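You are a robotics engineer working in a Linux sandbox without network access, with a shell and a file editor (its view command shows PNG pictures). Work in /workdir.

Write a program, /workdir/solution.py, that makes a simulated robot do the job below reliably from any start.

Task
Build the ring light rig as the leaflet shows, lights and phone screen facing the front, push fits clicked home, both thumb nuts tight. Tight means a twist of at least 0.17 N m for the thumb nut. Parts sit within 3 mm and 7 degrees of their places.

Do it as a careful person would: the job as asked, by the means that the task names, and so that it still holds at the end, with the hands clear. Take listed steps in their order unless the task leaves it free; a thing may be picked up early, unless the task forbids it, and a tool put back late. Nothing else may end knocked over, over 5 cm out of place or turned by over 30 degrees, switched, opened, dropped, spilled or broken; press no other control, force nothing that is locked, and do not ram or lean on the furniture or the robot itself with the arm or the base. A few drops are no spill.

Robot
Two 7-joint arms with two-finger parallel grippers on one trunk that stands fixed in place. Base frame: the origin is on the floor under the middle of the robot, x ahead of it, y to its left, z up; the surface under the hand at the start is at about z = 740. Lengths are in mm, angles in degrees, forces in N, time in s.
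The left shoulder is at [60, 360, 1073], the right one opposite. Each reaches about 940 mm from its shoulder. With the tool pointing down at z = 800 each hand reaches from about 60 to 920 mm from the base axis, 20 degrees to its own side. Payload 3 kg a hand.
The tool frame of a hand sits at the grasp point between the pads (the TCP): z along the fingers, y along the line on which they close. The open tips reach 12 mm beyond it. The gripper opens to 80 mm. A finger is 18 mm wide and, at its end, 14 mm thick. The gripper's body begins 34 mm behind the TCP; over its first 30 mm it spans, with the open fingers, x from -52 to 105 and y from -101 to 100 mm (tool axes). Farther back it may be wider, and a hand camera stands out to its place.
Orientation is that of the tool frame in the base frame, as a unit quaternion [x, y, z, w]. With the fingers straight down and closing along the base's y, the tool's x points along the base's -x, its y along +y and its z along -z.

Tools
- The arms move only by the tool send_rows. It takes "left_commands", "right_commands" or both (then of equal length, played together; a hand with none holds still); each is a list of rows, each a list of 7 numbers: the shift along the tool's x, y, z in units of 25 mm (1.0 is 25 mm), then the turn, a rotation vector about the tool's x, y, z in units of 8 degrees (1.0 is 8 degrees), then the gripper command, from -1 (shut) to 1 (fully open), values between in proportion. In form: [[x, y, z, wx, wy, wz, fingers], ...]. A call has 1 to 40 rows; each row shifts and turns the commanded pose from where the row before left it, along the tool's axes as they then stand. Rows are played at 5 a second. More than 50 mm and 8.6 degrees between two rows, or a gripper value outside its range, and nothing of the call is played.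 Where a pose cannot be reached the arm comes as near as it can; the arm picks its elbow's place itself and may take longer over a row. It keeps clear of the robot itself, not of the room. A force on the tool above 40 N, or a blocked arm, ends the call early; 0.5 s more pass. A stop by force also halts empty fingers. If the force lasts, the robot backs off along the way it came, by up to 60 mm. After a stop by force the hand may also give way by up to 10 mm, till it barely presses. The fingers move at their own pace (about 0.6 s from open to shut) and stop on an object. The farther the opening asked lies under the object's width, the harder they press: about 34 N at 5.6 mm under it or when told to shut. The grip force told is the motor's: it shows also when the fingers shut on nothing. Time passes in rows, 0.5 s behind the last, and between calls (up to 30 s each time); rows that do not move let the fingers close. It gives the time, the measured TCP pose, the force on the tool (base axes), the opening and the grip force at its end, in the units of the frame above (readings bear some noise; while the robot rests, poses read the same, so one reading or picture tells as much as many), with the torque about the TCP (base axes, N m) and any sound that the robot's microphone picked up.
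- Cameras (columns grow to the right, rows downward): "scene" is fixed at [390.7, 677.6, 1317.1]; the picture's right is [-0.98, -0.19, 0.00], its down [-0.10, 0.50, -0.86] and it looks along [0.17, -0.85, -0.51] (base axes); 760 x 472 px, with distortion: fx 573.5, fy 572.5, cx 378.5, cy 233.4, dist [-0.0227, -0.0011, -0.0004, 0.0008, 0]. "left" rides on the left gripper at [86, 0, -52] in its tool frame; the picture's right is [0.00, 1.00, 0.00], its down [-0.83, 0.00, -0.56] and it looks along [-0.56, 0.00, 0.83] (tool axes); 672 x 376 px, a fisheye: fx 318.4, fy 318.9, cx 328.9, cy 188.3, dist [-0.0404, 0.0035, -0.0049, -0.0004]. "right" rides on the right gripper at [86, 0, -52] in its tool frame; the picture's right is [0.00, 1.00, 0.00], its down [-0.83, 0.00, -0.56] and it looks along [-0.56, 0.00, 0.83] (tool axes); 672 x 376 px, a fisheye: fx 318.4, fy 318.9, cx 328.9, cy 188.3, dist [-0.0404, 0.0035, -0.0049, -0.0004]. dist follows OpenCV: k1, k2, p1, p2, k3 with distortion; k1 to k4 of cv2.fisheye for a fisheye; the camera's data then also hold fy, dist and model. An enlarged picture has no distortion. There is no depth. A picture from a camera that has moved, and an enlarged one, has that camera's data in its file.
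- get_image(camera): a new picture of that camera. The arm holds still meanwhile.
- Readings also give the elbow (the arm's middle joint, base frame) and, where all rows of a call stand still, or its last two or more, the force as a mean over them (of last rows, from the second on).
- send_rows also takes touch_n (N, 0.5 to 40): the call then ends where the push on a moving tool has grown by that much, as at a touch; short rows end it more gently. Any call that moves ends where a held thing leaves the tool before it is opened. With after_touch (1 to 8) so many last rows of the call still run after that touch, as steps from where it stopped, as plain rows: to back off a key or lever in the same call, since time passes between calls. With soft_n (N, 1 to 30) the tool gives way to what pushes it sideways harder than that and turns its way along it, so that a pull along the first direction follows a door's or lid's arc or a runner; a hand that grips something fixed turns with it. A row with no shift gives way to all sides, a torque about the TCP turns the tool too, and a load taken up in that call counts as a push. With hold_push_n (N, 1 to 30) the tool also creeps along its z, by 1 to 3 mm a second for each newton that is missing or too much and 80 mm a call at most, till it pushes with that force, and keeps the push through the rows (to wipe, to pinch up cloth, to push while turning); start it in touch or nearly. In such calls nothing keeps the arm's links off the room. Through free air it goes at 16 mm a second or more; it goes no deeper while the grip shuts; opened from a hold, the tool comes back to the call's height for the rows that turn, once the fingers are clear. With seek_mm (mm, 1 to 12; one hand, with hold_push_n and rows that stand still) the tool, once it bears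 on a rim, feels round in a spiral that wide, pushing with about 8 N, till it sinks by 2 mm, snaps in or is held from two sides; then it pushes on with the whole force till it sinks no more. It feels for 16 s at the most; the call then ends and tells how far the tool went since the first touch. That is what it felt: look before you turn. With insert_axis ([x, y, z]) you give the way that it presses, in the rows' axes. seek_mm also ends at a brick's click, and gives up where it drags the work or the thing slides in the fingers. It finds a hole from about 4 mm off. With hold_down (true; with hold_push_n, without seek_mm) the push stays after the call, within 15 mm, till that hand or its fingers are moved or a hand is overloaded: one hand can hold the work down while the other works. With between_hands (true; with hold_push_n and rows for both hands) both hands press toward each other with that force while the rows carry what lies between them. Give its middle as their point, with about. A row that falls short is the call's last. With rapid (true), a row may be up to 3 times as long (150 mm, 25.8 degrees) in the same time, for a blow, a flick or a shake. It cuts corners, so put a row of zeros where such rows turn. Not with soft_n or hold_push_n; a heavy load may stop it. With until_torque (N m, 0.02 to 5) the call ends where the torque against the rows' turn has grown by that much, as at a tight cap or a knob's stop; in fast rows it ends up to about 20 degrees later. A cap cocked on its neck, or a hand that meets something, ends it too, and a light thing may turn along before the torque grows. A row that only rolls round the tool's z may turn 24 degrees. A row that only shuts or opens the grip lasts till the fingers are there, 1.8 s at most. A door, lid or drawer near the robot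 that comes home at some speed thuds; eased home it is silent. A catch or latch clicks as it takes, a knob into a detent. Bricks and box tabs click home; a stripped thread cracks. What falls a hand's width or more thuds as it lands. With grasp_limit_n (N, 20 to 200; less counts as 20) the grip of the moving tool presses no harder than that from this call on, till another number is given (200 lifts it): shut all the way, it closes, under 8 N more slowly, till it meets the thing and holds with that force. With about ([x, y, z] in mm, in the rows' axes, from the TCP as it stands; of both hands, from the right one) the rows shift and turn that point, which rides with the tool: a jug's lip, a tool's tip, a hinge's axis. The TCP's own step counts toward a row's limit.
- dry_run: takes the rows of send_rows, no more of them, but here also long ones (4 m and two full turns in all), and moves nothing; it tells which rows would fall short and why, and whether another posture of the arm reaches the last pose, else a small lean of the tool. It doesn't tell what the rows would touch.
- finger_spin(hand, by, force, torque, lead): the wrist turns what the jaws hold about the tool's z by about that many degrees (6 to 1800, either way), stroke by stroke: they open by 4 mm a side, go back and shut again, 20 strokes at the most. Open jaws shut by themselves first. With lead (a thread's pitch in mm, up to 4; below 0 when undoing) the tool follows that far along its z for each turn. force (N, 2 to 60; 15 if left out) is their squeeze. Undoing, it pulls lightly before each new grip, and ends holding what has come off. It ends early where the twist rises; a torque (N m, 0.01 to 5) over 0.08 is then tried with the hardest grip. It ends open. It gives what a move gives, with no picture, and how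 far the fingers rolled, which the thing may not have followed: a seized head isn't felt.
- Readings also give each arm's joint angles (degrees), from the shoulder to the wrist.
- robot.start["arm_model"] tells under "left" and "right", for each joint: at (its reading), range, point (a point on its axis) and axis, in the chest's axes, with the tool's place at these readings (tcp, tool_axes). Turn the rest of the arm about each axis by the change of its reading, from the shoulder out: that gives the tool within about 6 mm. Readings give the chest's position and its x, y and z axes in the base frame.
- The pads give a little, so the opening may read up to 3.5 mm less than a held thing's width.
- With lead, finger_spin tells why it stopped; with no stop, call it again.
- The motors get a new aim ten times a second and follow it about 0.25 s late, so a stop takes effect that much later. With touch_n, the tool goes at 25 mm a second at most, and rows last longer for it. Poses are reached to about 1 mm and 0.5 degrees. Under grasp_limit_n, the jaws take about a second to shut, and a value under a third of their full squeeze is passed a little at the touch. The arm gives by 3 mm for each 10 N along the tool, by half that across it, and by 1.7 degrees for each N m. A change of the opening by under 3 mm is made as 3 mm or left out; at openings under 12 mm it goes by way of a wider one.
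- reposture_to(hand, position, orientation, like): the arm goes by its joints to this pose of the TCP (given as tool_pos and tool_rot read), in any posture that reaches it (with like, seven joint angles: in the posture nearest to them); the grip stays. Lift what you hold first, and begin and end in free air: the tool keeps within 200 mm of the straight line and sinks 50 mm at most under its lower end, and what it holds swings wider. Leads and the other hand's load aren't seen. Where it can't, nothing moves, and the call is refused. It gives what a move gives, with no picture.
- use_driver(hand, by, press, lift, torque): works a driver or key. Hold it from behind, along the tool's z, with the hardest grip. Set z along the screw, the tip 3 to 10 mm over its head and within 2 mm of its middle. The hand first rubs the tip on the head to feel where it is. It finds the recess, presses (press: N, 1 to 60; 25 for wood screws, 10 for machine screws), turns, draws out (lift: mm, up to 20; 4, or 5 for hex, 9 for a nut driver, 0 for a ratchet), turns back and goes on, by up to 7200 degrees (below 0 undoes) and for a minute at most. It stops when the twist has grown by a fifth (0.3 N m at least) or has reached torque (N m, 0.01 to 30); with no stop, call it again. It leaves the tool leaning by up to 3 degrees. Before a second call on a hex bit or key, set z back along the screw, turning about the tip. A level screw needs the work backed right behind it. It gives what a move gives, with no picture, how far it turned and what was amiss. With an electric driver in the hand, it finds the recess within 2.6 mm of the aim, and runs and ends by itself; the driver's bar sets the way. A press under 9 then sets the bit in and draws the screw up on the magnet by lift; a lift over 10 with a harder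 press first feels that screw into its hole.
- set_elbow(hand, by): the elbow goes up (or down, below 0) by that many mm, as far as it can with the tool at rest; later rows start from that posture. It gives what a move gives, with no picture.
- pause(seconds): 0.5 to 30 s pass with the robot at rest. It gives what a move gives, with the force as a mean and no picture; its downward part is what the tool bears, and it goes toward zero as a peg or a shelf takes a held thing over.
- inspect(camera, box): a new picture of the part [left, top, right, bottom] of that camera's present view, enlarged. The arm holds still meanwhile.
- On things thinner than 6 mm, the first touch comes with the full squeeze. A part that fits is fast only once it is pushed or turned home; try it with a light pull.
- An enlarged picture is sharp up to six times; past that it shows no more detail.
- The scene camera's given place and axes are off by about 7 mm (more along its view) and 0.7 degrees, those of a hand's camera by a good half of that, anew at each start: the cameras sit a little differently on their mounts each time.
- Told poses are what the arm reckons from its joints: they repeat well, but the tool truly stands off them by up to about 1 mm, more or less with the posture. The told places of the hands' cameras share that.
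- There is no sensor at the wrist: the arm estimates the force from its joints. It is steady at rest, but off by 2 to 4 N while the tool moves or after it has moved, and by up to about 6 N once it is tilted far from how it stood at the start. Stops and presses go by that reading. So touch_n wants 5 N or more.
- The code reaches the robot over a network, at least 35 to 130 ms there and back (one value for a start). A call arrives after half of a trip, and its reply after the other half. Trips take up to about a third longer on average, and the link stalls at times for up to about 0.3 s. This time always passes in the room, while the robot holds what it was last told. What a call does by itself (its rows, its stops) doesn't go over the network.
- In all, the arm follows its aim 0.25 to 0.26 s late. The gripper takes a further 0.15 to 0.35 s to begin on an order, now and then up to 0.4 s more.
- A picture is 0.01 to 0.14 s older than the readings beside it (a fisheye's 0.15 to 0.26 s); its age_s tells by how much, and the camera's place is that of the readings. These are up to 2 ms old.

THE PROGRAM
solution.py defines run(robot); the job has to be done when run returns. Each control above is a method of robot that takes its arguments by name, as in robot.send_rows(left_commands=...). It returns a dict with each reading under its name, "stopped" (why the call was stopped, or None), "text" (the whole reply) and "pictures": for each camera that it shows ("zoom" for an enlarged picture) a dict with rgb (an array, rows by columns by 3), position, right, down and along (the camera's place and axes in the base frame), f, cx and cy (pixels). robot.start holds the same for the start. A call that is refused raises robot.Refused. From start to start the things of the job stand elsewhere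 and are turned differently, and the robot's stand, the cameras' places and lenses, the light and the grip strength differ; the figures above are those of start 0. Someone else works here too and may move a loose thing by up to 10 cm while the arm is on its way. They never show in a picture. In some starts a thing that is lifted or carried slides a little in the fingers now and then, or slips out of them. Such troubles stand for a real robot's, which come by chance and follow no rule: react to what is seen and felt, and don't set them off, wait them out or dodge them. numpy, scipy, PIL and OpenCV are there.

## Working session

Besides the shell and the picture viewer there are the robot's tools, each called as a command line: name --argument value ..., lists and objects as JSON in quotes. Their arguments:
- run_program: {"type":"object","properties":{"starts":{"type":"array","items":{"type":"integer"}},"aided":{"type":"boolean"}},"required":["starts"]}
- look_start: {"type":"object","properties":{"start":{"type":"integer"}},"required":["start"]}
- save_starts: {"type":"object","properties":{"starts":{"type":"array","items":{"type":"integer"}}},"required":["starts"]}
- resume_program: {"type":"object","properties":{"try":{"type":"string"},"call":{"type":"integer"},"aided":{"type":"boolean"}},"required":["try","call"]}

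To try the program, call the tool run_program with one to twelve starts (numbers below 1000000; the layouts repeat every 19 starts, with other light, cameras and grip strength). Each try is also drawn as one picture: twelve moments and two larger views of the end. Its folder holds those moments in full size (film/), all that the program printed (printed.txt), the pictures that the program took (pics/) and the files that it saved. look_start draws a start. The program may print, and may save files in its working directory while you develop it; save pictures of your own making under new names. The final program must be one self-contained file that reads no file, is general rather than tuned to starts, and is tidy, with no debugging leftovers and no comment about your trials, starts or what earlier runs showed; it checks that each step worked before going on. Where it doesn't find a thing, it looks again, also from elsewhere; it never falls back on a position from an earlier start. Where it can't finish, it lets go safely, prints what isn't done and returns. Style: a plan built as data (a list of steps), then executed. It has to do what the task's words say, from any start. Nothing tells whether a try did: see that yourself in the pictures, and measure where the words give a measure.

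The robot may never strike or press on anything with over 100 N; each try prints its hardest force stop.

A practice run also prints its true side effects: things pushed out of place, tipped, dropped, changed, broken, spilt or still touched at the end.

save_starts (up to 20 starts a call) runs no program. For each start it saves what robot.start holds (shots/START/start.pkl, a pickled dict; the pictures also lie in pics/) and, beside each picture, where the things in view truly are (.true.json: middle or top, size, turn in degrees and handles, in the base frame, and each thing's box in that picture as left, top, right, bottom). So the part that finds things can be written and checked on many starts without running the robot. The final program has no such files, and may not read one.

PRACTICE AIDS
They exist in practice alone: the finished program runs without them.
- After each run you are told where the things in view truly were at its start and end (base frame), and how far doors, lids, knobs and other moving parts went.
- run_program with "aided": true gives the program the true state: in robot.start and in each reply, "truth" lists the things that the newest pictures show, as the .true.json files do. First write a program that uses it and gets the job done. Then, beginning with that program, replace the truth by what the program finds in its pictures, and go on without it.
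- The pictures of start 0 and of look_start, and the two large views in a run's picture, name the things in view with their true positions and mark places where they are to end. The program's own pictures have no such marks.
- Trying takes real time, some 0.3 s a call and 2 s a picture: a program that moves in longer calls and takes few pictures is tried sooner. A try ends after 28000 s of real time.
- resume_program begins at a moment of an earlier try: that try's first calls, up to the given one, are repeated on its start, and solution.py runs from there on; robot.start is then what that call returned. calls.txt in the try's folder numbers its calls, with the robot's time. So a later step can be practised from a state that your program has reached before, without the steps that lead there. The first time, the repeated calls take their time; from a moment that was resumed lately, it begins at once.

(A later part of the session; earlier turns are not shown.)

```bash
cd /workdir && cat src/70_skills.py
```

```text
# ---------------------------------------------------------------------------------------------
# Fetching and laying down
# ---------------------------------------------------------------------------------------------

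TOUCH, LIGHT, GENTLE, FIRM, HARD = 8.0, (14,), (14, 19, 25), (16, 23, 31), (16, 23, 31, 36)
FROM_ABOVE = turn(X, 180)


def close_in(arm, thing, grasp, width):
    """Moves the open fingers around a thing and shuts them; draws back if that fails."""
    goal, hover = thing.pose @ grasp, arm.tool
    arm.move(goal @ shift(z=-40), goal, touch_n=TOUCH)
    try:
        if apart(arm.tool, goal)[0] > 3:
            raise Trouble(f"the fingers met something on the way to the {thing.name}")
        arm.take(thing, grasp, width)
    except Trouble:
        arm.move(hover)
        raise


def fingertips_at(spot, leans):
    """Tool poses from above in which the tips of the shut fingers end at a spot."""
    return np.array([pose(spot) @ turn(Z, yaw) @ turn(Y, lean) @ FROM_ABOVE @ shift(z=-12)
                     for yaw in range(0, 360, 30) for lean in leans])


def shoves(cell, thing, stroke):
    """The holds of the shut fingers behind a thing from which they can push it by this stroke."""
    points, middle = apply(thing.pose, thing.kind.outer_points), apply(thing.pose, thing.kind.weight_at)
    path = apply(np.array([shift(*stroke * share + 3 * Z) for share in (0.3, 0.6, 1.0)]), points)
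    if not inside(cell.table, path, 20).all() or cell.room(path, np.zeros(len(points)), [thing]).min() < 0:
        return []
    behind = middle + unit(stroke) * (np.min((points - middle) @ unit(stroke)) - 20)
    tools = fingertips_at((*behind[:2], points[:, 2].min() + 8), range(-45, 46, 15))
    tools = tools[clearance(*hand_balls(tools, 0), [(thing.kind.hull, thing.pose)], 3) > 2]
    grasps, found = Grasps(inverse(thing.pose) @ tools, np.zeros(len(tools)), np.zeros(len(tools))), []
    for arm in cell.arms:
        starts, ends = (holds(arm, thing, (T @ thing.pose)[None], grasps, PRESSING) for T in (shift(), shift(*stroke)))
        both = np.flatnonzero(np.isin(starts.number, ends.number))
        found += [Route(starts.cost[k], arm, pick_out(starts, k)) for k in both[:1]]
    return found


def shove(cell, thing):
    """Pushes a thing that no hand can grasp toward where one can."""
    here, options = thing.pose, []
    for stroke in level(circle(90, 12), 0):
        found = shoves(cell, thing, stroke)
        thing.pose = shift(*0.85 * stroke) @ here
        if found:
            after = min(picks(arm, thing).cost.min(initial=20) for arm in cell.arms) + thing.pose[0, 3] / 100
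            options += [(cost + after, arm, hold, stroke) for cost, arm, hold in found]
        thing.pose = here
    if not options:
        raise Trouble(f"no hand can get at the {thing.name}")
    _, arm, hold, stroke = min(options, key=lambda option: option[0])
    tool = hold.place @ hold.grasp
    trace(f"shove {arm.side} {stroke} from {tool[:3, 3]} {tool[:3, 2]}")  # dev
    arm.grip(0)
    travel(arm, shift(z=PRESSING.rise) @ tool, hold.q)
    arm.move(tool, shift(*stroke) @ tool, step=5, touch_n=TOUCH)
    thing.pose = shift(*0.85 * (arm.tool - tool)[:3, 3] * (1, 1, 0)) @ here
    arm.glide(shift(*PRESSING.rise * Z - 0.1 * stroke) @ arm.tool, step=10)
    arm.grip(60)
    look_closer(arm, thing)
    if thing.pose is None:
        raise Trouble(f"the {thing.name} has rolled away")


def pick(cell, task):
    """Lifts a task's thing by a grasp from which it can get to its goal; gives the arm that holds it."""
    thing = task.thing
    for _ in range(5):
        cost, arm, hold = route(cell, task)
        if arm is None:
            shove(cell, thing)
            continue
        trace(f"route {arm.side} {cost:.1f} grasp {hold.grasp[:3, 3].round()} {hold.grasp[:3, 2].round(1)} w{hold.width}")  # dev
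        thing.pose = hold.place
        if not make_way_to(arm, hold.place @ hold.grasp @ shift(z=-PICKING.back), hold.q):
            thing.bad_grasps.append(hold.place @ hold.grasp)
            continue
        arm.grip(hold.width + PICKING.spare)
        if not locate(arm, thing):
            continue
        try:
            close_in(arm, thing, hold.grasp, hold.width)
        except Trouble as trouble:
            print(trouble)
            if locate(arm, thing):
                thing.bad_grasps.append(thing.pose @ hold.grasp)
            continue
        arm.glide(shift(z=PICKING.rise) @ arm.tool, step=10)
        return arm
    raise Trouble(f"the {thing.name} could not be picked up")


def hand_over(giver, task):
    """Passes the load to the other hand, in a grasp by which that can put it at its goal, if there is a way to."""
    taker, thing, cell = giver.other, giver.load, giver.cell
    wanted = best_per_grasp(puts(taker, task, thing.kind.grasps))
    meeting = thing.kind.light and exchange(giver, thing, giver.grasp, giver.held_width, wanted)
    if meeting:
        travel(giver, meeting.at @ giver.grasp, meeting.giver_q)
        travel(taker, thing.pose @ meeting.grasp @ shift(z=-70), meeting.taker_q)
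        taker.grip(meeting.width + 14)
        views = both_look(cell, around(thing))
        results = [fit([guess], views, cell.shapes([thing])) for guess in [in_fingers(giver, 4), *slides(giver, views)]]
        thing.pose = unsquashed(max(results, key=lambda result: result.support[0]).poses[0])
        trace_look(cell, views, [thing], [thing.pose], f"handover {[r.support.round(2) for r in results]}")  # dev
        before, giver.grasp = giver.grasp, inverse(thing.pose) @ giver.tool
        if max(apart(before, giver.grasp)) > 5:
            raise Trouble(f"the {thing.name} has slid in the fingers")
        close_in(taker, thing, meeting.grasp, meeting.width)
        let_go(giver, Sweep(10, 0, 70))


def bring(cell, task):
    """Gets a task's thing above its goal, into a hand that can put it there; gives that arm and the exact goal."""
    for _ in range(3):
        arm = cell.holder(task.thing) or pick(cell, task)
        if arm.sure and not len(puts(arm, task).cost):
            hand_over(arm, task)
            arm = cell.holder(task.thing)
        ends = puts(arm, task)
        if arm.sure and len(ends.cost):
            best = np.argmin(ends.cost + np.linalg.norm(ends.q - arm.joints, axis=1) / 200)
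            travel(arm, shift(z=task.sweep.rise) @ ends.place[best] @ arm.grasp, ends.q[best])
            return arm, ends.place[best]
        put_aside(arm, task)
    raise Trouble(f"no hand can get the {task.thing.name} to its place")


def let_go(arm, sweep):
    arm.release(arm.held_width + sweep.spare + (6 if arm.load.kind.soft else 2))
    arm.glide(arm.tool @ shift(z=-sweep.back), step=12)


def lay_down(arm, place):
    """Lowers the load from just above a place on the table until it stands, and lets go."""
    thing = arm.load
    if not arm.move(shift(z=10) @ place @ arm.grasp, step=8, touch_n=TOUCH):
        arm.move(shift(z=-10) @ place @ arm.grasp, step=1.5, touch_n=TOUCH)
    thing.pose = levelled(thing.pose, place, thing.kind.shape.middle)
    let_go(arm, LAYING)
    locate(arm, thing)


def put_aside(arm, task=None):
    """Lays the load on a free spot of the table; with a task, so that it can best be taken anew for that.
    If the grasp allows none of the poses in which it rests, it is set down as it hangs."""
    thing, cell, held, choices = arm.load, arm.cell, arm.load.pose, []
    lowest = lambda T: apply(T, thing.kind.shape.points)[:, 2].min()
    hanging = FROM_ABOVE @ inverse(arm.grasp)
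    hanging = shift(z=-min(lowest(hanging), -15)) @ hanging
    wish = (cell.table[0, 0] + 150, 0.4 * arm.model.shoulder[1])
    rests = [rest for rest in thing.kind.rests if lowest(rest) < 1] + [hanging]
    for rest, yaw in itertools.product(rests, range(0, 360, 45)):
        turned = turn(Z, yaw) @ rest
        twins = (turned @ thing.kind.symmetry @ arm.grasp)[:, 2]
        if np.any((twins[:, 2] < -0.2) & (np.abs(twins[:, 1]) < 0.3)) and (not choices or task and rest is not hanging):
            spots = free_spots(cell, thing, turned[None], wish)[:200:8, None] @ thing.kind.symmetry
            ends = holds(arm, thing, spots.reshape(-1, 4, 4), present_grasp(arm), LAYING, lenient=rest is hanging)
            if len(ends.cost):
                thing.pose = ends.place[0]
                choices.append((ends.cost[0] + (route(cell, task).cost if task else 0), pick_out(ends, 0)))
                thing.pose = held
    if not choices:
        raise Trouble(f"there is no place to lay the {thing.name} down")
    end = min(choices, key=lambda choice: choice[0])[1]
    travel(arm, shift(z=LAYING.rise) @ end.place @ arm.grasp, end.q)
    lay_down(arm, end.place)


# ---------------------------------------------------------------------------------------------
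# Building
# ---------------------------------------------------------------------------------------------

PITCH, THREAD, STROKE, TIGHT = 1.0, 6.0, 80, 0.25
HOME, DEEPEST, BAR_THICKNESS = 2.0, 15.0, 12.0
SPINNING = Sweep(spare=16, rise=0, back=60, rolls=tuple(np.linspace(-STROKE / 2, STROKE / 2, 5)))
MOUNTING, CLAMPING = Sweep(spare=10, rise=30, back=60), Sweep(spare=11, rise=0, back=60)


def task_of(cell, step):
    sweep = MOUNTING._replace(rise=MOUNTING.rise + step.depth)
    return Task(cell.things[step.part], cell.things[step.host].pose @ shift(*step.seat), sweep)


def foreseen_cost(cell, step):
    """The cost of a step once all earlier parts are on the rig; infinite only if the part's place is out of reach."""
    poses = {thing: thing.pose for thing in cell.things.values()}
    for earlier in PLAN[:PLAN.index(step)]:
        if earlier.host:
            cell.things[earlier.part].pose = task_of(cell, earlier).goal
    task = task_of(cell, step)
    cost = min(route(cell, task).cost, LAYING_ANEW)
    task.thing.pose = task.goal
    later_holds = {start_on: spinning_holds, screw_on: spinning_holds, clamp_on: clamping_holds}.get(step.skill)
    if cost == LAYING_ANEW and not any(len(puts(arm, task, task.thing.kind.grasps).cost) for arm in cell.arms):
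        cost = np.inf
    elif later_holds and not later_holds(cell, task.thing):
        cost = np.inf
    for thing, T in poses.items():
        thing.pose = T
    return cost


def building_cost(cell, limit):
    """The cost of all mounting steps, as far as it stays below the limit. An awkward part can be moved beforehand."""
    total = 0.0
    for step in PLAN:
        if step.host and total < limit:
            cost = foreseen_cost(cell, step)
            movable = AWKWARD < cost < np.inf and any(len(picks(arm, cell.things[step.part]).cost) for arm in cell.arms)
            total += min(cost, AWKWARD - 1 if movable else 100) ** 1.5
    return total


def rearrange(cell, thing, yaws, wish, cost_at):
    """Moves a thing to the cheapest of some free spots near the wished one, unless it is better where it lies."""
    here, tried = thing.pose, []
    flat = pose((0, 0, here[2, 3] - TABLE), here[:3, :3])
    best, least = here, np.inf
    for spot in [here, *free_spots(cell, thing, np.array([turn(Z, yaw) @ flat for yaw in yaws]), wish)]:
        if len(tried) < 14 and not any(apart(spot, other)[0] + 2 * apart(spot, other)[1] < 65 for other in tried):
            thing.pose = spot
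            cost = cost_at(least) + 3 * bool(tried)
            thing.pose = here
            trace(f"{thing.name[:4]} at {spot[:2, 3].round()} {np.degrees(np.arctan2(spot[1, 0], spot[0, 0])):.0f}: {cost:.1f}")  # dev
            if cost < least and (not tried or route(cell, Task(thing, spot, LAYING)).cost < AWKWARD):
                best, least = spot, cost
            tried.append(spot)
    if best is not here:
        lay_down(*bring(cell, Task(thing, best, LAYING)))


def empty_hands(cell, but=None):
    """Lays down what the hands hold, but for the part of this name."""
    for arm in cell.arms:
        if arm.load and arm.load.name != but:
            put_aside(arm)


def stand(cell, step):
    """Stands the base where all parts can be brought to it, with its front toward the robot."""
    def cost_at(limit):
        ahead, aside = base.pose[:2, 3] - wish
        turned = angle_between(base.pose[:3, 1], X)
        cost = (ahead / 150) ** 2 + (aside / 80) ** 2 + (aside / 190) ** 6 + (turned / 30) ** 2
        return cost + building_cost(cell, limit - cost)

    empty_hands(cell)
    base, wish = cell.things[step.part], (cell.table[0, 0] + 220, -120)
    facing = np.degrees(np.arctan2(base.pose[0, 0], base.pose[1, 0])) + 180
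    rearrange(cell, base, facing + np.array([0, -15, 15, -30, 30]), wish, cost_at)
    base.mounted = base.captive = True


def make_room(cell, step):
    """Moves the parts that would be hard to get at once the rig stands."""
    middle = cell.things["base"].pose[1, 3]
    for later in PLAN:
        if later.host and foreseen_cost(cell, later) > AWKWARD:
            part = cell.things[later.part]
            wish = cell.table[0, 0] + 160, middle + np.copysign(290, part.pose[1, 3] - middle)
            rearrange(cell, part, range(0, 360, 45), wish, lambda limit: foreseen_cost(cell, later))


def offset(part, seat):
    """The twist by which a part is off a seat."""
    twist = to_twist(inverse(part.kind.twin(seat, part.pose)) @ part.pose)
    return twist * (1, 1, 1, 1, 1, not part.kind.round)


def steer(arm, goal):
    """Moves to a goal nearby, and once more if the readings at rest show the tool beside it."""
    for _ in range(2):
        stopped = arm.move(goal, step=8, swing=3, touch_n=TOUCH)
        arm.cell.rest()
        if stopped or apart(arm.tool, goal)[0] < 0.6:
            break


def line_up(arm, step):
    """Measures and steers until the load hangs right over its peg, stud or socket; gives its seat as it is now."""
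    part, host, planned = arm.load, arm.cell.things[step.host], arm.grasp
    for gap, reach in ((6, 7), (2.5, 4), (2.5, 3), (2.5, 3)):
        focus = apply(host.pose, np.add(step.seat, (0, 0, step.depth)))
        seat = part.kind.twin(measure(arm, host, focus, reach) @ shift(*step.seat), part.pose)
        off = offset(part, seat)
        trace(f"{part.name} off {off.round(1)}")  # dev
        slid, turned = apart(planned, arm.grasp)
        if turned > 15 or max(slid, turned) > 4 and not len(puts(arm, task_of(arm.cell, step)).cost):
            raise Trouble(f"the {part.name} does not sit in the fingers as planned")
        steer(arm, seat @ shift(z=step.depth + gap) @ arm.grasp)
        if gap < 6 and np.linalg.norm(off[:2]) < 1.2 and np.linalg.norm(off[3:]) < 2:
            break
    return seat


def push(arm, down, force):
    """Moves the tool on in this direction until it meets this force."""
    arm.move(shift(*(8 + force) * down) @ arm.tool, step=1.0, touch_n=force)


def seek(arm, down):
    """Feels round on a rim, pressing lightly in this direction, until the load sinks in."""
    arm.move(arm.tool, hold_push_n=TOUCH, seek_mm=3, insert_axis=(down @ arm.tool[:3, :3]).tolist())


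def lower(arm, step, seat, forces, short):
    """Lowers the load onto its host, and pushes with each of these forces in turn until it clicks or is no more
    than `short` above its seat. Tells whether it got past the rim, or as far as it was meant to. A soft load would
    jam while it is squashed, so from the host's tip on the fingers only guide it."""
    part, cell, clicks, rim = arm.load, arm.cell, arm.cell.clicks, step.depth - 5
    if part.kind.soft:
        arm.move(seat @ shift(z=step.depth - 2) @ arm.grasp, step=1.5, touch_n=TOUCH)
        arm.grip(part.kind.pinches[0].width + 1)
    arm.move(seat @ shift(z=-DEEPEST if forces else short) @ arm.grasp, step=1.5, touch_n=TOUCH)
    if forces and offset(part, seat)[2] > rim:
        trace(f"on the rim {offset(part, seat).round(1)}")  # dev
        seek(arm, -seat[:3, 2])
    for force in forces:
        height = offset(part, seat)[2]
        trace(f"lowered {offset(part, seat).round(1)}")  # dev
        if height < max(short + 1.5, -DEEPEST) or cell.clicks > clicks or force > forces[0] and height > rim:
            break
        push(arm, -seat[:3, 2], force)
    trace(f"pushed {offset(part, seat).round(1)}")  # dev
    return offset(part, seat)[2] < max(rim, short + 1.5)


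def insert(cell, step, forces, short):
    """Fetches a part and puts it on its host. If it only meets the rim, it is lifted, lined up anew and aimed a
    little nearer to the watching camera or farther from it, for that is the way in which pictures tell least."""
    task, host = task_of(cell, step), cell.things[step.host]
    arm, place = bring(cell, task)
    part, clicks = arm.load, cell.clicks
    watch(arm.other, apply(place, (0, 0, step.depth)), [part, host], sweep_poses(place @ arm.grasp, task.sweep))
    away = unit((place - arm.other.tool @ CAMERA)[:3, 3] * (1, 1, 0))
    for nudge in (0, -1.5, 1.5, 0):
        seat = shift(*nudge * away) @ line_up(arm, step)
        if cell.thudded:
            raise Trouble("something has fallen")
        if nudge:
            steer(arm, shift(*nudge * away) @ arm.tool)
        above = shift(z=8) @ arm.tool
        try:
            entered = lower(arm, step, seat, forces, short)
        except Trouble:
            arm.move(above, step=8)
            raise
        if entered:
            part.mounted = True
            let_go(arm, task.sweep)
            part.clicked = cell.clicks > clicks
            return
        arm.glide(above, step=8)
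    raise Trouble(f"the {part.name} does not go onto the {host.name}")


def height_on_host(cell, step):
    """Measures how far a part stands above its seat, and its pose. If it does not stand there, it counts as loose."""
    part, host = cell.things[step.part], cell.things[step.host]
    part.pose = seat = part.kind.twin(host.pose @ shift(*step.seat), part.pose)
    views = both_look(cell, around(part, 18)) + both_look(cell, None)
    for tilts in ([np.eye(4)], [turn(axis, angle) for axis in (X, Y) for angle in (-4, 0, 4)]):
        guesses = [Guess(part.kind.shape, seat @ shift(z=z) @ tilt, seat, np.array([2, 2, 4, 2, 2, 3.0]))
                   for z in range(0, 6 if part.clicked else step.depth, 5) for tilt in tilts]
        result = fit_on_rig(cell, views, part, guesses, host, 5)
        if result.support[0] > GOOD_SUPPORT:
            break
    part.pose = result.poses[0]
    off = offset(part, result.poses[1] @ shift(*step.seat))
    trace(f"{part.name} sits {off.round(1)}")  # dev
    if not part.clicked and result.support[0] < SUPPORT:
        part.mounted, part.pose = False, None
        raise Trouble(f"the {part.name} is not on the {host.name}")
    if not part.clicked and (np.linalg.norm(off[:2]) > 4 or np.linalg.norm(off[3:]) > 7):
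        part.mounted = False
        raise Trouble(f"the {part.name} sits askew")
    height = 0.0 if part.clicked and (off[2] < 2 * HOME or result.support[0] < SUPPORT + 0.1) else off[2]
    part.pose = host.pose @ shift(*step.seat) @ shift(z=height * (height > HOME)) @ turn(Z, np.clip(off[5], -4, 4))
    return height, result.poses[0]


def best_holds(cell, part, tools, width, sweep):
    """For each arm that can get at a mounted part with one of these tool poses: the cost, the arm and its hold."""
    best, grasps = [], Grasps(np.array(tools), np.full(len(tools), width), np.zeros(len(tools)))
    for arm in cell.arms:
        found = holds(arm, part, part.pose @ part.kind.symmetry, grasps, sweep)
        cost = found.cost + np.linalg.norm(found.q - arm.joints, axis=1) / 100
        best += [Route(cost.min(), arm, pick_out(found, cost.argmin()))] if len(cost) else []
    return sorted(best, key=lambda option: option.cost)


def spinning_holds(cell, nut):
    return best_holds(cell, nut, [shift(z=20) @ FROM_ABOVE], 25, SPINNING)


def pressing_holds(cell, part):
    """The tips of the shut fingers lie on top of the part."""
    return best_holds(cell, part, fingertips_at(part.kind.shape.high * Z, range(-30, 31, 15)), 0, PRESSING)


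def clamping_holds(cell, part):
    """One finger lies on top of the part, and the other one under the cross bar."""
    top, underside = part.kind.shape.high[2], -BAR_THICKNESS
    tools = [turn(Z, yaw) @ pose((0, 0, (top + underside) / 2), axes(Y, up))
             for yaw in range(-30, 31, 15) for up in (Z, -Z)]
    return best_holds(cell, part, tools, top - underside + 3, CLAMPING)


def hover_over(part, options, sweep):
    """Takes one hand over a mounted part and the other one to where it can watch; gives the first and its hold."""
    for _, arm, hold in options:
        tool = hold.place @ hold.grasp
        if make_way_to(arm, shift(z=sweep.rise) @ tool @ shift(z=-sweep.back), hold.q):
            arm.grip(hold.width + sweep.spare)
            watch(arm.other, part.pose[:3, 3], [part], sweep_poses(tool, sweep))
            return arm, hold
    raise Trouble(f"no hand can get at the {part.name}")


def press(cell, step, forces=HARD):
    """Presses a part down with the tips of the shut fingers, with each of these forces in turn until it clicks."""
    part, clicks = cell.things[step.part], cell.clicks
    arm, hold = hover_over(part, pressing_holds(cell, part), PRESSING)
    tool, hover = hold.place @ hold.grasp, arm.tool
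    arm.move(shift(z=10) @ tool, step=8, touch_n=TOUCH)
    arm.move(shift(z=-20) @ tool, step=1.5, touch_n=TOUCH)
    for force in forces:
        if cell.clicks == clicks:
            push(arm, -Z, force)
    arm.glide(hover, step=8)
    arm.grip(60)
    part.clicked |= cell.clicks > clicks


def clamp(cell, step):
    """Squeezes a part onto the cross bar between the fingers, which puts no load on the rest of the rig."""
    part, clicks = cell.things[step.part], cell.clicks
    arm, hold = hover_over(part, clamping_holds(cell, part), CLAMPING)
    height, seen = height_on_host(cell, step)
    tool, hover = part.kind.twin(seen, hold.place) @ shift(z=-height) @ hold.grasp, arm.tool
    if height < CLAMPING.spare - 4:
        steer(arm, tool @ shift(z=-30))
        steer(arm, tool)
        if apart(arm.tool, tool)[0] < 2:
            arm.grip(0)
            arm.grip(0)
            arm.grip(80)
        arm.glide(tool @ shift(z=-30), hover, step=12)
    part.clicked |= cell.clicks > clicks


def secure(cell):
    """Presses the ring light home again if a load on the cross bar has levered it off its peg."""
    if cell.popped and cell.things["ring light"].mounted:
        cell.popped = False
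        press(cell, step_of(cell.things["ring light"]))


def set_on(cell, step, forces=LIGHT, short=0):
    """A part that only has to be put on; it is pressed lightly if it stays too high."""
    part = cell.things[step.part]
    if not part.mounted:
        insert(cell, step, forces, short)
    for last in (False, True):
        secure(cell)
        if height_on_host(cell, step)[0] < HOME:
            return
        if not last:
            press(cell, step, LIGHT)
    part.mounted = False
    raise Trouble(f"the {part.name} does not go all the way down")


def push_on(cell, step, forces=FIRM, short=-np.inf, means=(press,)):
    """A push fit. Until it has clicked and is down on its seat, these further means are used in turn."""
    part = cell.things[step.part]
    if not part.mounted:
        insert(cell, step, forces, short)
    for further in (*means, None):
        secure(cell)
        if height_on_host(cell, step)[0] < HOME and part.clicked:
            return
        if further:
            further(cell, step)
    raise Trouble(f"the {part.name} has not clicked home")


def slip_on(cell, step):
    """A soft push fit. It slides down its host, and a light press clicks it home."""
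    push_on(cell, step, forces=(), short=4, means=(partial(press, forces=GENTLE),))


def clamp_on(cell, step):
    """A push fit on the cross bar's short arm, where a push from above would lever the ring light off."""
    push_on(cell, step, forces=(), short=4, means=(clamp, press))


def ease_on(cell, step):
    """A part that is put on the cross bar's short arm without any push."""
    set_on(cell, step, forces=(), short=1)


def spin(cell, step, turns):
    """Sets a thumb nut on its stud, unless it is there, and spins it down stroke by stroke, by so many turns at the
    most. Tells whether it has come tight."""
    nut = cell.things[step.part]
    if not nut.mounted:
        insert(cell, step, LIGHT, short=THREAD)
    nut.pose = cell.things[step.host].pose @ shift(*step.seat)
    arm, hold = hover_over(nut, spinning_holds(cell, nut), SPINNING)
    height, seen = height_on_host(cell, step)
    first = pose(apply(seen, hold.grasp[:3, 3]), (hold.place @ hold.grasp)[:3, :3]) @ turn(Z, -STROKE / 2)
    hover, stopped = arm.tool, None
    steer(arm, first @ shift(z=-25))
    steer(arm, first)
    for turned in np.arange(0, turns, STROKE / 360):
        back = arm.tool @ turn(Z, to_twist(inverse(arm.tool) @ first)[5])
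        arm.move(back, first @ shift(z=min(turned * PITCH, height)), swing=23)
        stopped = cell.call("finger_spin", hand=arm.side, by=STROKE, lead=PITCH, torque=TIGHT)["stopped"]
        if stopped:
            break
    arm.grip(arm.opening)
    arm.glide(arm.tool @ shift(z=-25), hover, step=12)
    return "torque asked" in str(stopped)


def start_on(cell, step):
    """A thumb nut that is only given its first turn, which keeps the part under it on the stud."""
    spin(cell, step, turns=1)
    height_on_host(cell, step)


def screw_on(cell, step):
    """A thumb nut that is spun down until it is tight."""
    tight = spin(cell, step, turns=(THREAD + 3) / PITCH)
    if height_on_host(cell, step)[0] > HOME or not tight:
        raise Trouble(f"the {step.part} is not tight yet")
    for thing in cell.rig():
        thing.captive = True


def tighten(cell, step):
    """A thumb nut that has been started before."""
    screw_on(cell, step_of(cell.things[step.part]))


def clear_hands(cell):
    """Lays down what the hands still hold and takes them away from the rig, as far as that can be done."""
    for action in [partial(empty_hands, cell)] + 2 * [partial(park, arm) for arm in cell.arms]:
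        try:
            action()
        except Trouble as trouble:
            print(trouble)


def withdraw(cell, step):
    clear_hands(cell)
    if cell.thudded:
        raise Trouble("something has fallen")
```

```bash
cd /workdir && cat src/80_plan.py src/50_cell.py
```

```text
# ---------------------------------------------------------------------------------------------
# The plan
# ---------------------------------------------------------------------------------------------

# All things, in the order in which they are searched for.
THINGS = [("base", base), ("leaflet", leaflet), ("ring light", ring_light), ("cross bar", bar), ("phone", phone),
          ("microphone holder", holder), ("phone cradle", cradle), ("fill light", fill_light),
          ("microphone", microphone), ("foam windshield", foam), ("first thumb nut", thumb_nut),
          ("second thumb nut", thumb_nut), ("column", column), ("phone rest", phone_rest)]

# A part goes on its host, at `seat` in the host's frame, coming straight down over the last `depth` mm.
Step = namedtuple("Step", "skill part host seat depth", defaults=[None, None, None])
PLAN = [
    Step(explore, "table"),
    Step(stand, "base"),
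    Step(make_room, "loose parts"),
    Step(push_on, "column", "base", (0, 10, 20), 22),
    Step(set_on, "cross bar", "column", (0, 0, 90), 34),
    Step(set_on, "microphone holder", "cross bar", (-70, 0, 12), 19),
    Step(set_on, "fill light", "cross bar", (70, 0, 12), 19),
    Step(start_on, "first thumb nut", "cross bar", (70, 0, 18), 13),
    Step(screw_on, "second thumb nut", "cross bar", (-70, 0, 18), 13),
    Step(tighten, "first thumb nut"),
    Step(push_on, "microphone", "microphone holder", (-56, 0, 6), 26),
    Step(slip_on, "foam windshield", "microphone", (0, 0, 45), 26),
    Step(push_on, "ring light", "column", (0, 0, 102), 22),
    Step(clamp_on, "phone cradle", "cross bar", (0, -52, 12), 18),
    Step(ease_on, "phone", "phone cradle", (0, 0, 26), 28),
    Step(withdraw, "hands clear"),
]
TRIES = 8


def attempt(cell, step, tries):
    """One more try at a step, from clear of the rig once two have failed; tells whether it has worked. If something
    is lost or has fallen, that is looked for first."""
    try:
        for arm in 2 * cell.arms:
            if tries > 1 and not arm.load:
                park(arm)
        if (cell.missing() or cell.thudded) and not cell.unexplored:
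            look_around(cell)
        empty_hands(cell, but=step.part)
        step.skill(cell, step)
        return True
    except (Trouble, ValueError) as trouble:  # the second is a computation that an odd picture has upset
        if not isinstance(trouble, Trouble): import traceback; print("CRASH", traceback.format_exc())  # dev
        print(f"{step.part}: {trouble}")
        return False


def carry_out(cell, plan):
    """Works through the plan, going back to a step whose part has come off again; gives the steps that are not done.
    A step that keeps failing ends the work, unless its part is on the rig all the same."""
    done, tries = [], Counter()
    on_rig = lambda step: any(thing.name == step.part for thing in cell.rig())
    done += [step for step in plan if trace_skip(cell, step)]  # dev
    while True:
        todo = [step for step in plan if step not in done]
        step = next((step for step in todo if tries[step] < TRIES or not on_rig(step)), None)
        if step is None or tries[step] == TRIES:
            return todo
        if trace_step(cell, step, tries[step]): return todo  # dev
        if attempt(cell, step, tries[step]):
            done.append(step)
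        tries[step] += 1
        done = [step for step in done if on_rig(step) or step.part not in cell.things]


def run(robot):
    cell = Cell(robot, {name: Thing(name, kind()) for name, kind in THINGS})
    todo = carry_out(cell, PLAN)
    if todo:
        clear_hands(cell)
    print("Not done: " + ", ".join(step.part for step in todo) if todo else "The rig is built.")
# ---------------------------------------------------------------------------------------------
# The robot, and what it believes about the room
# ---------------------------------------------------------------------------------------------

class Thing:
    """A thing in the room. Its pose is None for as long as it is not known. Once mounted it is part of the rig,
    and once clicked or captive it cannot fall off again."""

    def __init__(self, name, kind):
        self.name, self.kind, self.pose = name, kind, None
        self.mounted = self.clicked = self.captive = False
        self.bad_grasps = []


class Arm:
    """One arm with its hand and camera. While it holds a load, `grasp` is the tool's pose in the load's frame,
    and `sure` tells whether that can be trusted."""

    def __init__(self, cell, side):
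        self.cell, self.side, self.model = cell, side, Kinematics(cell.reading, side)
        self.mount, self.wood = np.eye(4), None
        self.wide = View(cell.reading["pictures"][side], side, self.mount, None, np.zeros(3))
        self.opening, self.load, self.grasp, self.held_width, self.sure = 80.0, None, None, 0.0, True

    def read(self, name):
        return np.array(self.cell.reading[f"{self.side}_{name}"], float)

    @property
    def other(self):
        return self.cell.arms[1 - SIDES.index(self.side)]

    @property
    def tool(self):
        return pose(self.read("tool_pos"), Rotation.from_quat(self.read("tool_rot")).as_matrix())

    @property
    def joints(self):
        return self.read("joint angles")

    @property
    def width(self):
        return float(self.read("grip_width"))

    def balls(self, q=None, tools=None):
        """The balls of arm and hand in these postures, or in the present one."""
        if q is None:
            centres, radii = self.balls(self.joints[None], self.tool)
            return centres[0], radii
        return joined(self.model.balls(q), hand_balls(self.model.forward(q) if tools is None else tools, self.width))

    def rows(self, goals, step, swing):
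        """Rows that take the tool along straight lines through these poses."""
        rows, now = [], self.tool
        for goal in goals:
            twist = to_twist(inverse(now) @ goal)
            count = int(np.ceil(max(np.linalg.norm(twist[:3]) / step, np.linalg.norm(twist[3:]) / swing, 0.1)))
            for k in range(count):
                along = twist[:3] @ turn(twist[3:] * k / count)[:3, :3]
                rows.append([*along / count / 25, *twist[3:] / count / 8, self.opening / 40 - 1])
            now = goal
        return np.array(rows).tolist()

    def move(self, *goals, step=25.0, swing=6.0, **options):
        """Moves through these poses; tells whether it was stopped on the way."""
        rows = self.rows(goals, step, swing)
        for first in range(0, len(rows), 40):
            if self.cell.call("send_rows", **{f"{self.side}_commands": rows[first:first + 40]}, **options)["stopped"]:
                return not self.cell.false_alarm() or self.move(goals[-1], step=step, swing=swing, **options)
        return False

    def glide(self, *goals, step=25.0):
        """Moves through poses that should be in free air."""
        if self.move(*goals, step=step):
            raise Trouble(f"the {self.side} arm was stopped: {self.cell.reading['stopped']}")

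    def reposture(self, goal, q, halvings=3):
        """Turns the joints to a posture; in two halves if the robot refuses to go there at once."""
        try:
            self.cell.call("reposture_to", hand=self.side, position=goal[:3, 3].tolist(), like=q.tolist(),
                           orientation=Rotation.from_matrix(goal[:3, :3]).as_quat().tolist())
        except Refusal:
            if not halvings:
                raise
            middle = (self.joints + q) / 2
            self.reposture(self.model.forward(middle)[0], middle, halvings - 1)
            self.reposture(goal, q, halvings - 1)
        if self.cell.false_alarm():
            self.reposture(goal, q, halvings)
        if self.cell.reading["stopped"]:
            raise Trouble(f"the {self.side} arm was stopped: {self.cell.reading['stopped']}")

    def grip(self, opening):
        self.opening = float(np.clip(opening, 0, 80))
        self.move(self.tool)

    def take(self, thing, grasp, width):
        """Shuts the fingers on a thing that is this wide between them; on a soft one so little that it stays round."""
        if thing.kind.soft:
            self.grip(width)
        self.grip(width - 3.8 if thing.kind.soft else 0)
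        force, give = (0.25, 8) if thing.kind.soft else (3, 5)
        if self.read("finger_force") < force or not width - give < self.width < width + 3:
            missed = self.width
            self.grip(width + 16)
            raise Trouble(f"the fingers shut to {missed:.0f} mm and did not find the {thing.name}")
        self.load, self.grasp, self.held_width, self.sure = thing, grasp, self.width, True
        thing.mounted = False

    def release(self, opening):
        self.load = None
        self.grip(opening)

    def look(self, points=None):
        """A picture of the hand's camera: the whole view, or enlarged around these points."""
        self.cell.rest()
        if points is None:
            return self.view(self.cell.ask("get_image", camera=self.side)["pictures"][self.side])
        pixels = self.wide.pixels(apply(inverse(self.tool @ CAMERA @ self.mount), points))
        low, high = np.clip(pixels.min(0), 0, self.wide.size), np.clip(pixels.max(0), 0, self.wide.size)
        half = np.clip(np.max(high - low) / 2 + 8, 56, 180)
        middle = np.clip((low + high) / 2, half, self.wide.size - half)
        box = np.r_[middle - half, middle + half].round().astype(int).tolist()
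        return self.view(self.cell.ask("inspect", camera=self.side, box=box)["pictures"]["zoom"])

    def view(self, picture):
        return View(picture, self.side, self.mount, joined(self.balls(), self.other.balls()), self.wood)


class Cell:
    """The robot at its table."""

    def __init__(self, robot, things):
        self.robot, self.reading, self.things = robot, robot.start, things
        self.moving = self.popped = self.thudded = False
        self.clicks, self.rng = 0, np.random.default_rng(0)
        self.arms = [Arm(self, side) for side in SIDES]
        self.table = np.array([(300.0, -950.0), (1000.0, 550.0)])
        self.unexplored = [(Shape([box((300, 1000), (-950, 550), (TABLE, 910), "wood"),
                                   box((760, 1000), (-600, 300), (TABLE, 1010), "wood")], step=100), np.eye(4))]

    def ask(self, control, **arguments):
        """Calls the robot and takes note of the sounds that it has heard."""
        try:
            reply = getattr(self.robot, control)(**arguments)
        except self.robot.Refused as refusal:
            raise Refusal(f"the robot refused: {refusal}") from None
        heard = str(reply.get("heard"))
        if reply.get("heard") and control in ("pause", "get_image", "inspect"): trace(f"{control} HEARD {heard}")  # dev
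        self.clicks += "snap" in heard
        self.popped |= "pop" in heard
        self.thudded |= "thud" in heard
        return reply

    def call(self, control, **arguments):
        """Has the robot move or pause, and keeps track of what its hands hold."""
        self.reading, self.moving = self.ask(control, **arguments), control != "pause"
        trace_call(self, control, arguments)  # dev
        for arm in self.arms:
            load = arm.load
            if load and not load.kind.soft and (arm.read("finger_force") < 3 or arm.width < 0.6 * arm.held_width - 1):
                arm.load = load.pose = None
                raise Trouble(f"the {load.name} slipped out of the fingers")
            if load:
                load.pose = arm.tool @ inverse(arm.grasp)
        return self.reading

    def false_alarm(self):
        """Whether the last call ended only for a loss that is already known, or a soft load that is hard to feel."""
        return "left the tool" in str(self.reading["stopped"])

    def rest(self):
        if self.moving:
            self.call("pause", seconds=0.5)

    def placed(self, skip=()):
        return [thing for thing in self.things.values() if thing.pose is not None and thing not in skip]

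    def rig(self, skip=()):
        return [thing for thing in self.placed(skip) if thing.mounted]

    def missing(self):
        return [thing for thing in self.things.values() if thing.pose is None and thing.name != "phone rest"]

    def holder(self, thing):
        return next((arm for arm in self.arms if arm.load is thing), None)

    def shapes(self, skip=()):
        return [(thing.kind.hull, thing.pose) for thing in self.placed(skip)]

    def obstacles(self, skip=()):
        return self.shapes(skip) + self.unexplored

    def room(self, centres, radii, skip=(), enough=15):
        """For each set of balls its distance from the things and from the wall behind the table."""
        wall = np.min(self.table[1, 0] - centres[..., 0] - radii, 1)
        return np.minimum(wall, clearance(centres, radii, self.obstacles(skip), enough))


def above_table(centres, radii):
    return np.min(centres[..., 2] - radii, 1) - TABLE


def before_robot(centres, radii):
    return np.min(centres[..., 0] - radii, 1) - 170
```

```bash
cd /workdir && cat src/65_looking.py
```

```text
# ---------------------------------------------------------------------------------------------
# Looking
# ---------------------------------------------------------------------------------------------

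# Hand, the camera's position, the spot it looks at, and where the bottom of its picture points.
LOOKOUTS = [
    ("right", (620, -580, 1190), (590, -480, TABLE), -X),
    ("left", (620, 230, 1190), (590, 100, TABLE), -X),
    ("left", (300, 150, 1190), (600, 80, TABLE), X),
    ("right", (620, -200, 1190), (610, -220, TABLE), -X),
    ("right", (300, -400, 1190), (660, -330, TABLE), X),
]
MORE_LOOKOUTS = [
    ("left", (480, 0, 1170), (780, -100, TABLE), X),
    ("right", (480, -600, 1120), (780, -500, TABLE), X),
    ("left", (480, 400, 1120), (760, 250, TABLE), X),
]
SUPPORT, GOOD_SUPPORT = 0.25, 0.45
STEADY = ("base", "column", "ring light")

# Parts of the rig on which a fallen thing may lie: at what heights, and before which colours it is then seen.
FLOORS = [("base", (20,), ("iron",)), ("cross bar", (12, 18), ("iron", "grey", "red", "black"))]


def look_from(cell, lookouts):
    views = []
    for side, position, spot, down in lookouts:
        arm = cell.arms[SIDES.index(side)]
        tool = pose(position, axes(np.subtract(spot, position), down)) @ inverse(CAMERA)
        try:
            travel(arm, tool, arm.model.postures([tool])[0][0])
        except Trouble as trouble:
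            print(f"A look is left out: {trouble}")
        views.append(arm.look())
    return views


def calibrate(cell, views, reach, spread=10.0):
    """Fits all that was found, and the hand cameras' mounts, to the views; gives the views corrected."""
    things = [thing for thing in cell.placed() if thing.kind.pinches]
    guesses = [lying(thing.kind, thing.pose, spread) for thing in things]
    result = fit(guesses, views, cell.shapes(things), reach, (0.5, 0.05), (4, 0.5))
    for thing, T in zip(things, result.poses):
        thing.pose = levelled(T, thing.pose, thing.kind.shape.middle)
    for arm, twist in zip(cell.arms, result.mounts):
        arm.mount = arm.mount @ from_twist(twist)
    return [view.moved(result.mounts[SIDES.index(view.side)]) for view in views]


def close_looks(eye, thing):
    """Two pictures from near above a thing, with the camera turned differently."""
    views, focus = [], apply(thing.pose, thing.kind.shape.middle)
    for _ in range(2):
        found = vantages(eye, focus, (55, 75), (190, 230))
        across = (found.tool @ CAMERA)[:, :3, 0]
        cost = found.camera[:, 2] / 100 + sum(4 * across @ view.camera[:3, 0] for view in views)
        take_up(eye, found, cost + blindness(eye, found, focus, [thing]))
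        views.append(eye.look())
    return views


def step_of(thing):
    return next((step for step in PLAN if step.part == thing.name), Step(None, thing.name))


def seats(cell, thing):
    """The poses in which a part would stand on its peg, stud or socket, if that is on the rig."""
    step = step_of(thing)
    if not step.host or not cell.things[step.host].mounted:
        return []
    return [cell.things[step.host].pose @ shift(*step.seat) @ shift(z=z) for z in range(0, step.depth, 4)]


def on_top(search, floor, height, area):
    """The likeliest poses, within the area, of a thing that lies at this height on a part of the rig."""
    shape = floor.kind.shape
    poses = search.candidates(np.clip(near(floor, shape.radius), *area), floor.pose[2, 3] + height)
    weights = [apply(inverse(floor.pose) @ T, search.kind.weight_at)[:2] for T in poses]
    return [T for T, xy in zip(poses, weights) if floor.kind.hull.distance(np.array([[*xy, 1]]))[0] < 1]


def find(cell, thing, views, area=None, shake=(1, 0.15), ghosts=()):
    """Searches the views for a thing that lies on the table or on the rig, or has fallen onto its seat. Ghosts are
    poses in which it was seen by mistake."""
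    known = cell.shapes([thing]) + [(thing.kind.hull, T) for T in ghosts]
    area, seated = cell.table if area is None else np.clip(area, *cell.table), seats(cell, thing)
    search = Search(thing.kind, views, known, cell.table, ("grey", "black"))
    found = search.best(search.candidates(area) + seated, 10, shake)
    for name, heights, backdrop in FLOORS:
        if cell.things[name].mounted and name != thing.name:
            search = Search(thing.kind, views, known, cell.table, ("grey", "black"), backdrop)
            poses = [T for height in heights for T in on_top(search, cell.things[name], height, area)]
            found = search.best(poses + [found] * (found is not None) + seated, 10, shake) if poses else found
    thing.pose = found
    thing.mounted = found is not None and alike(found, [thing.kind.twin(T, found) for T in seated], 16)
    if thing.name == "phone" and found is not None and found[2, 2] > 0.9 and not thing.mounted:
        cell.things["phone rest"].pose = found @ shift(z=TABLE - found[2, 3])


def look_closer(eye, thing):
    """Finds a thing anew from near above where it seems to be."""
    views = close_looks(eye, thing)
    find(eye.cell, thing, views, near(thing, 120))
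    trace_look(eye.cell, views, [thing], [thing.pose], "closer")  # dev


def recover(cell, thing, views):
    """Searches views from afar for a lost thing, until a closer look bears out what they show."""
    ghosts = []
    while thing.pose is None and len(ghosts) < 3:
        find(cell, thing, views, ghosts=ghosts)
        if thing.pose is None:
            return
        ghosts.append(thing.pose)
        eye = min(cell.arms, key=lambda arm: (bool(arm.load), abs(arm.model.shoulder[1] - thing.pose[1, 3])))
        look_closer(eye, thing)


def near(thing, reach):
    """The area within this reach of a thing's middle."""
    return apply(thing.pose, thing.kind.shape.middle)[:2] + np.array([[-reach], [reach]])


def explore(cell, step):
    """Finds the table and all things on it, the large ones first, and calibrates the hand cameras on them."""
    views = look_from(cell, LOOKOUTS)
    for arm in cell.arms:
        arm.wood = np.mean([view.wood for view in views if view.side == arm.side], 0)
    cell.table = find_table(views)
    for more in ([], MORE_LOOKOUTS):
        if cell.missing():
            views += look_from(cell, more)
        for thing in cell.missing():
            find(cell, thing, views, shake=(1, 0.15) if cell.placed() else (3, 0.4))
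            if thing.name in ("base", "cross bar") and thing.pose is not None:
                views = calibrate(cell, views, 10)
    if cell.missing():
        raise Trouble("not found: " + ", ".join(thing.name for thing in cell.missing()))
    calibrate(cell, views, 4)
    cell.unexplored = []
    trace_survey(cell, views)  # dev
    views = []
    for eye, landmark in zip(cell.arms, ("cross bar", "base")):
        views += close_looks(eye, cell.things[landmark])
    calibrate(cell, views, 8, spread=2.0)
    trace_survey(cell, views)  # dev


def still_there(cell, thing, views):
    """A thing's pose if the views bear it out, else None."""
    if not thing.mounted:
        return Search(thing.kind, views, cell.shapes([thing]), cell.table).best([thing.pose], 4, least=0.33)
    (votes,), (shown,) = Search(thing.kind, views, [], cell.table).votes(thing.pose[None], 3000)
    return thing.pose if votes >= 0.1 * shown else None


def look_around(cell):
    """Finds what is lost, what has fallen off the rig, and whatever else no longer lies where it did."""
    views, rig, cell.thudded = [], cell.rig(), False
    for lookouts in (LOOKOUTS, MORE_LOOKOUTS):
        views += look_from(cell, lookouts)
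        for thing in cell.placed():
            if thing.kind.pinches and not (thing.clicked or thing.captive or cell.holder(thing)):
                thing.pose = still_there(cell, thing, views)
                thing.mounted &= thing.pose is not None
        for thing in cell.missing():
            recover(cell, thing, views)
        trace_survey(cell, views)  # dev
        if not cell.missing():
            break
    if cell.missing():
        raise Trouble("not found: " + ", ".join(thing.name for thing in cell.missing()))
    if not all(thing.mounted for thing in rig):
        raise Trouble("a part has come off the rig")


def around(thing, margin=10.0):
    """The corners of a box around a thing."""
    shape = thing.kind.shape
    return apply(thing.pose, np.array(list(itertools.product(*zip(shape.low - margin, shape.high + margin)))))


def locate(arm, thing):
    """Measures a loose thing before the hand, and searches if it is gone. Tells whether it lay where expected."""
    cell, before = arm.cell, thing.pose
    view, middle = arm.look(around(thing)), pose(thing.kind.shape.middle)
    turned_over = [before @ middle @ turn(X, 180) @ inverse(middle)] * thing.kind.round
    search = Search(thing.kind, [view], cell.shapes([thing]), cell.table)
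    found = search.best([before, *turned_over], 5, (0.5, 0.05), 0.47)
    trace_look(cell, [view], [thing], [found], "locate")  # dev
    if found is not None and alike(found, [before, *turned_over], 7):
        thing.pose = found
        return alike(found, [before], 7)
    views = [view, arm.look()]
    find(cell, thing, views, near(thing, 170))
    trace_look(cell, views, [thing], [thing.pose], "search")  # dev
    if thing.pose is not None and not alike(thing.kind.twin(thing.pose, before), [before], 20):
        look_closer(arm, thing)
    if thing.pose is None:
        raise Trouble(f"the {thing.name} is no longer where it was")
    thing.pose = thing.kind.twin(thing.pose, before)
    return alike(thing.pose, [before], 7)


def in_fingers(arm, spread, T=None):
    """The guess that the load is about at this pose, or where it was, but for sliding between the pads.
    The pose of a soft load includes how the pads squash it."""
    kind, T = arm.load.kind, arm.load.pose if T is None else T
    squash = np.diag([1, min((arm.width + 0.7) / kind.pinches[0].width, 1) if kind.soft else 1, 1, 1])
    squashed = arm.tool @ squash @ inverse(arm.tool) @ T
    return Guess(kind.shape, squashed, arm.tool, np.array([spread, 0.6, spread, 1, spread, 1]))


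def unsquashed(T):
    return pose(T[:3, 3], axes(T[:3, 2], T[:3, 1]))


def both_look(cell, points):
    return [arm.look(points) for arm in cell.arms]


def cube(centre, half):
    return centre + half * np.array(list(itertools.product((-1, 1), repeat=3)))


def move_rig(cell, move):
    for thing in cell.rig():
        thing.pose = move @ thing.pose


def find_rig(cell, views):
    """Searches for the base near where it was, and moves the whole rig along."""
    base = cell.things["base"]
    search = Search(base.kind, views, cell.shapes(cell.rig()), cell.table)
    found = search.best(search.candidates(near(base, 170)), 10)
    if found is not None and max(apart(found, base.pose)) > 5:
        move_rig(cell, found @ inverse(base.pose))


def fit_on_rig(cell, views, part, guesses, host, reach):
    """Fits a part, from the best of some guesses, and its host. The rig is first fitted as one body, with the cross
    bar rocked this way and that, for it has play on the column; then the host is let loose a little."""
    rig, bar = cell.rig([part]), cell.things["cross bar"]
    loose, wholes = cell.shapes(rig + [part]), []
    for angle in (0, -1.4, 1.4, -2.8, 2.8) if bar in rig else (0,):
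        rock = bar.pose @ turn(Y, angle) @ inverse(bar.pose)
        shapes = [(thing.kind.shape, thing.pose if thing.name in STEADY else rock @ thing.pose) for thing in rig]
        wholes.append(Guess(*shapes.pop(rig.index(host)), host.pose, np.array([3, 3, 0.5, 0.2, 0.2, 2]), shapes))
    whole = max(wholes, key=lambda body: fit([guesses[0], body], views, loose, reach).support[1])
    fits = [(guess, fit([guess, whole], views, loose, reach)) for guess in guesses]
    guess, first = max(fits, key=lambda pair: pair[1].support[0])
    move = first.poses[1] @ inverse(whole.pose)
    tilt = 1.0 if host is bar else 0.05
    middle = first.poses[1] @ pose(host.kind.shape.middle)
    alone = Guess(host.kind.shape, first.poses[1], middle, np.array([1, 1, 1, tilt, tilt, 1]))
    riders = [(shape, move @ T) for shape, T in whole.riders]
    result = fit([guess._replace(pose=first.poses[0]), alone], views, loose + riders, 3)
    trace_look(cell, views, [part, host], result.poses, f"fit {first.support.round(2)} {result.support.round(2)}")  # dev
    if result.support[1] > SUPPORT:
        move_rig(cell, levelled(move @ host.pose, host.pose) @ inverse(host.pose))
    return result


def slides(arm, views):
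    """Guesses at how the load may have slid and turned, without leaving the pads."""
    search = Search(arm.load.kind, views, arm.cell.shapes([arm.load]), arm.cell.table)
    starts = np.array([arm.tool @ shift(x, 0, z) @ turn(Y, angle)
                       for x in (-6, 6) for z in (-6, 6) for angle in range(-60, 61, 20)])
    poses = search.climb(starts @ inverse(arm.grasp), starts, np.eye(6)[[0, 2, 4]])
    poses = poses[arm.load.kind.hull.distance((inverse(poses) @ arm.tool)[:, :3, 3]) < 12]
    return [in_fingers(arm, 6, T) for T in poses[search.leading(poses, 4)]] if len(poses) else []


def measure(arm, host, focus, reach):
    """Measures with both cameras how the load sits in the fingers; gives the host's pose as it is now."""
    cell, load = arm.cell, arm.load
    views = both_look(cell, np.vstack([cube(focus, 40), cube(arm.tool[:3, 3], 10)])) + both_look(cell, None)
    result = fit_on_rig(cell, views, load, [in_fingers(arm, 4)], host, reach)
    if result.support[0] < GOOD_SUPPORT:
        result = fit_on_rig(cell, views, load, [in_fingers(arm, 4), *slides(arm, views)], host, reach)
    arm.sure = result.support[0] > SUPPORT + 0.1
    if result.support[1] < SUPPORT:
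        find_rig(cell, views[2:])
        raise Trouble(f"the {host.name} cannot be made out")
    if not arm.sure:
        raise Trouble(f"the {load.name} cannot be made out in the fingers")
    load.pose = Search(load.kind, views, cell.shapes([load]), cell.table).facing(unsquashed(result.poses[0]))
    arm.grasp = inverse(load.pose) @ arm.tool
    return result.poses[1]
```

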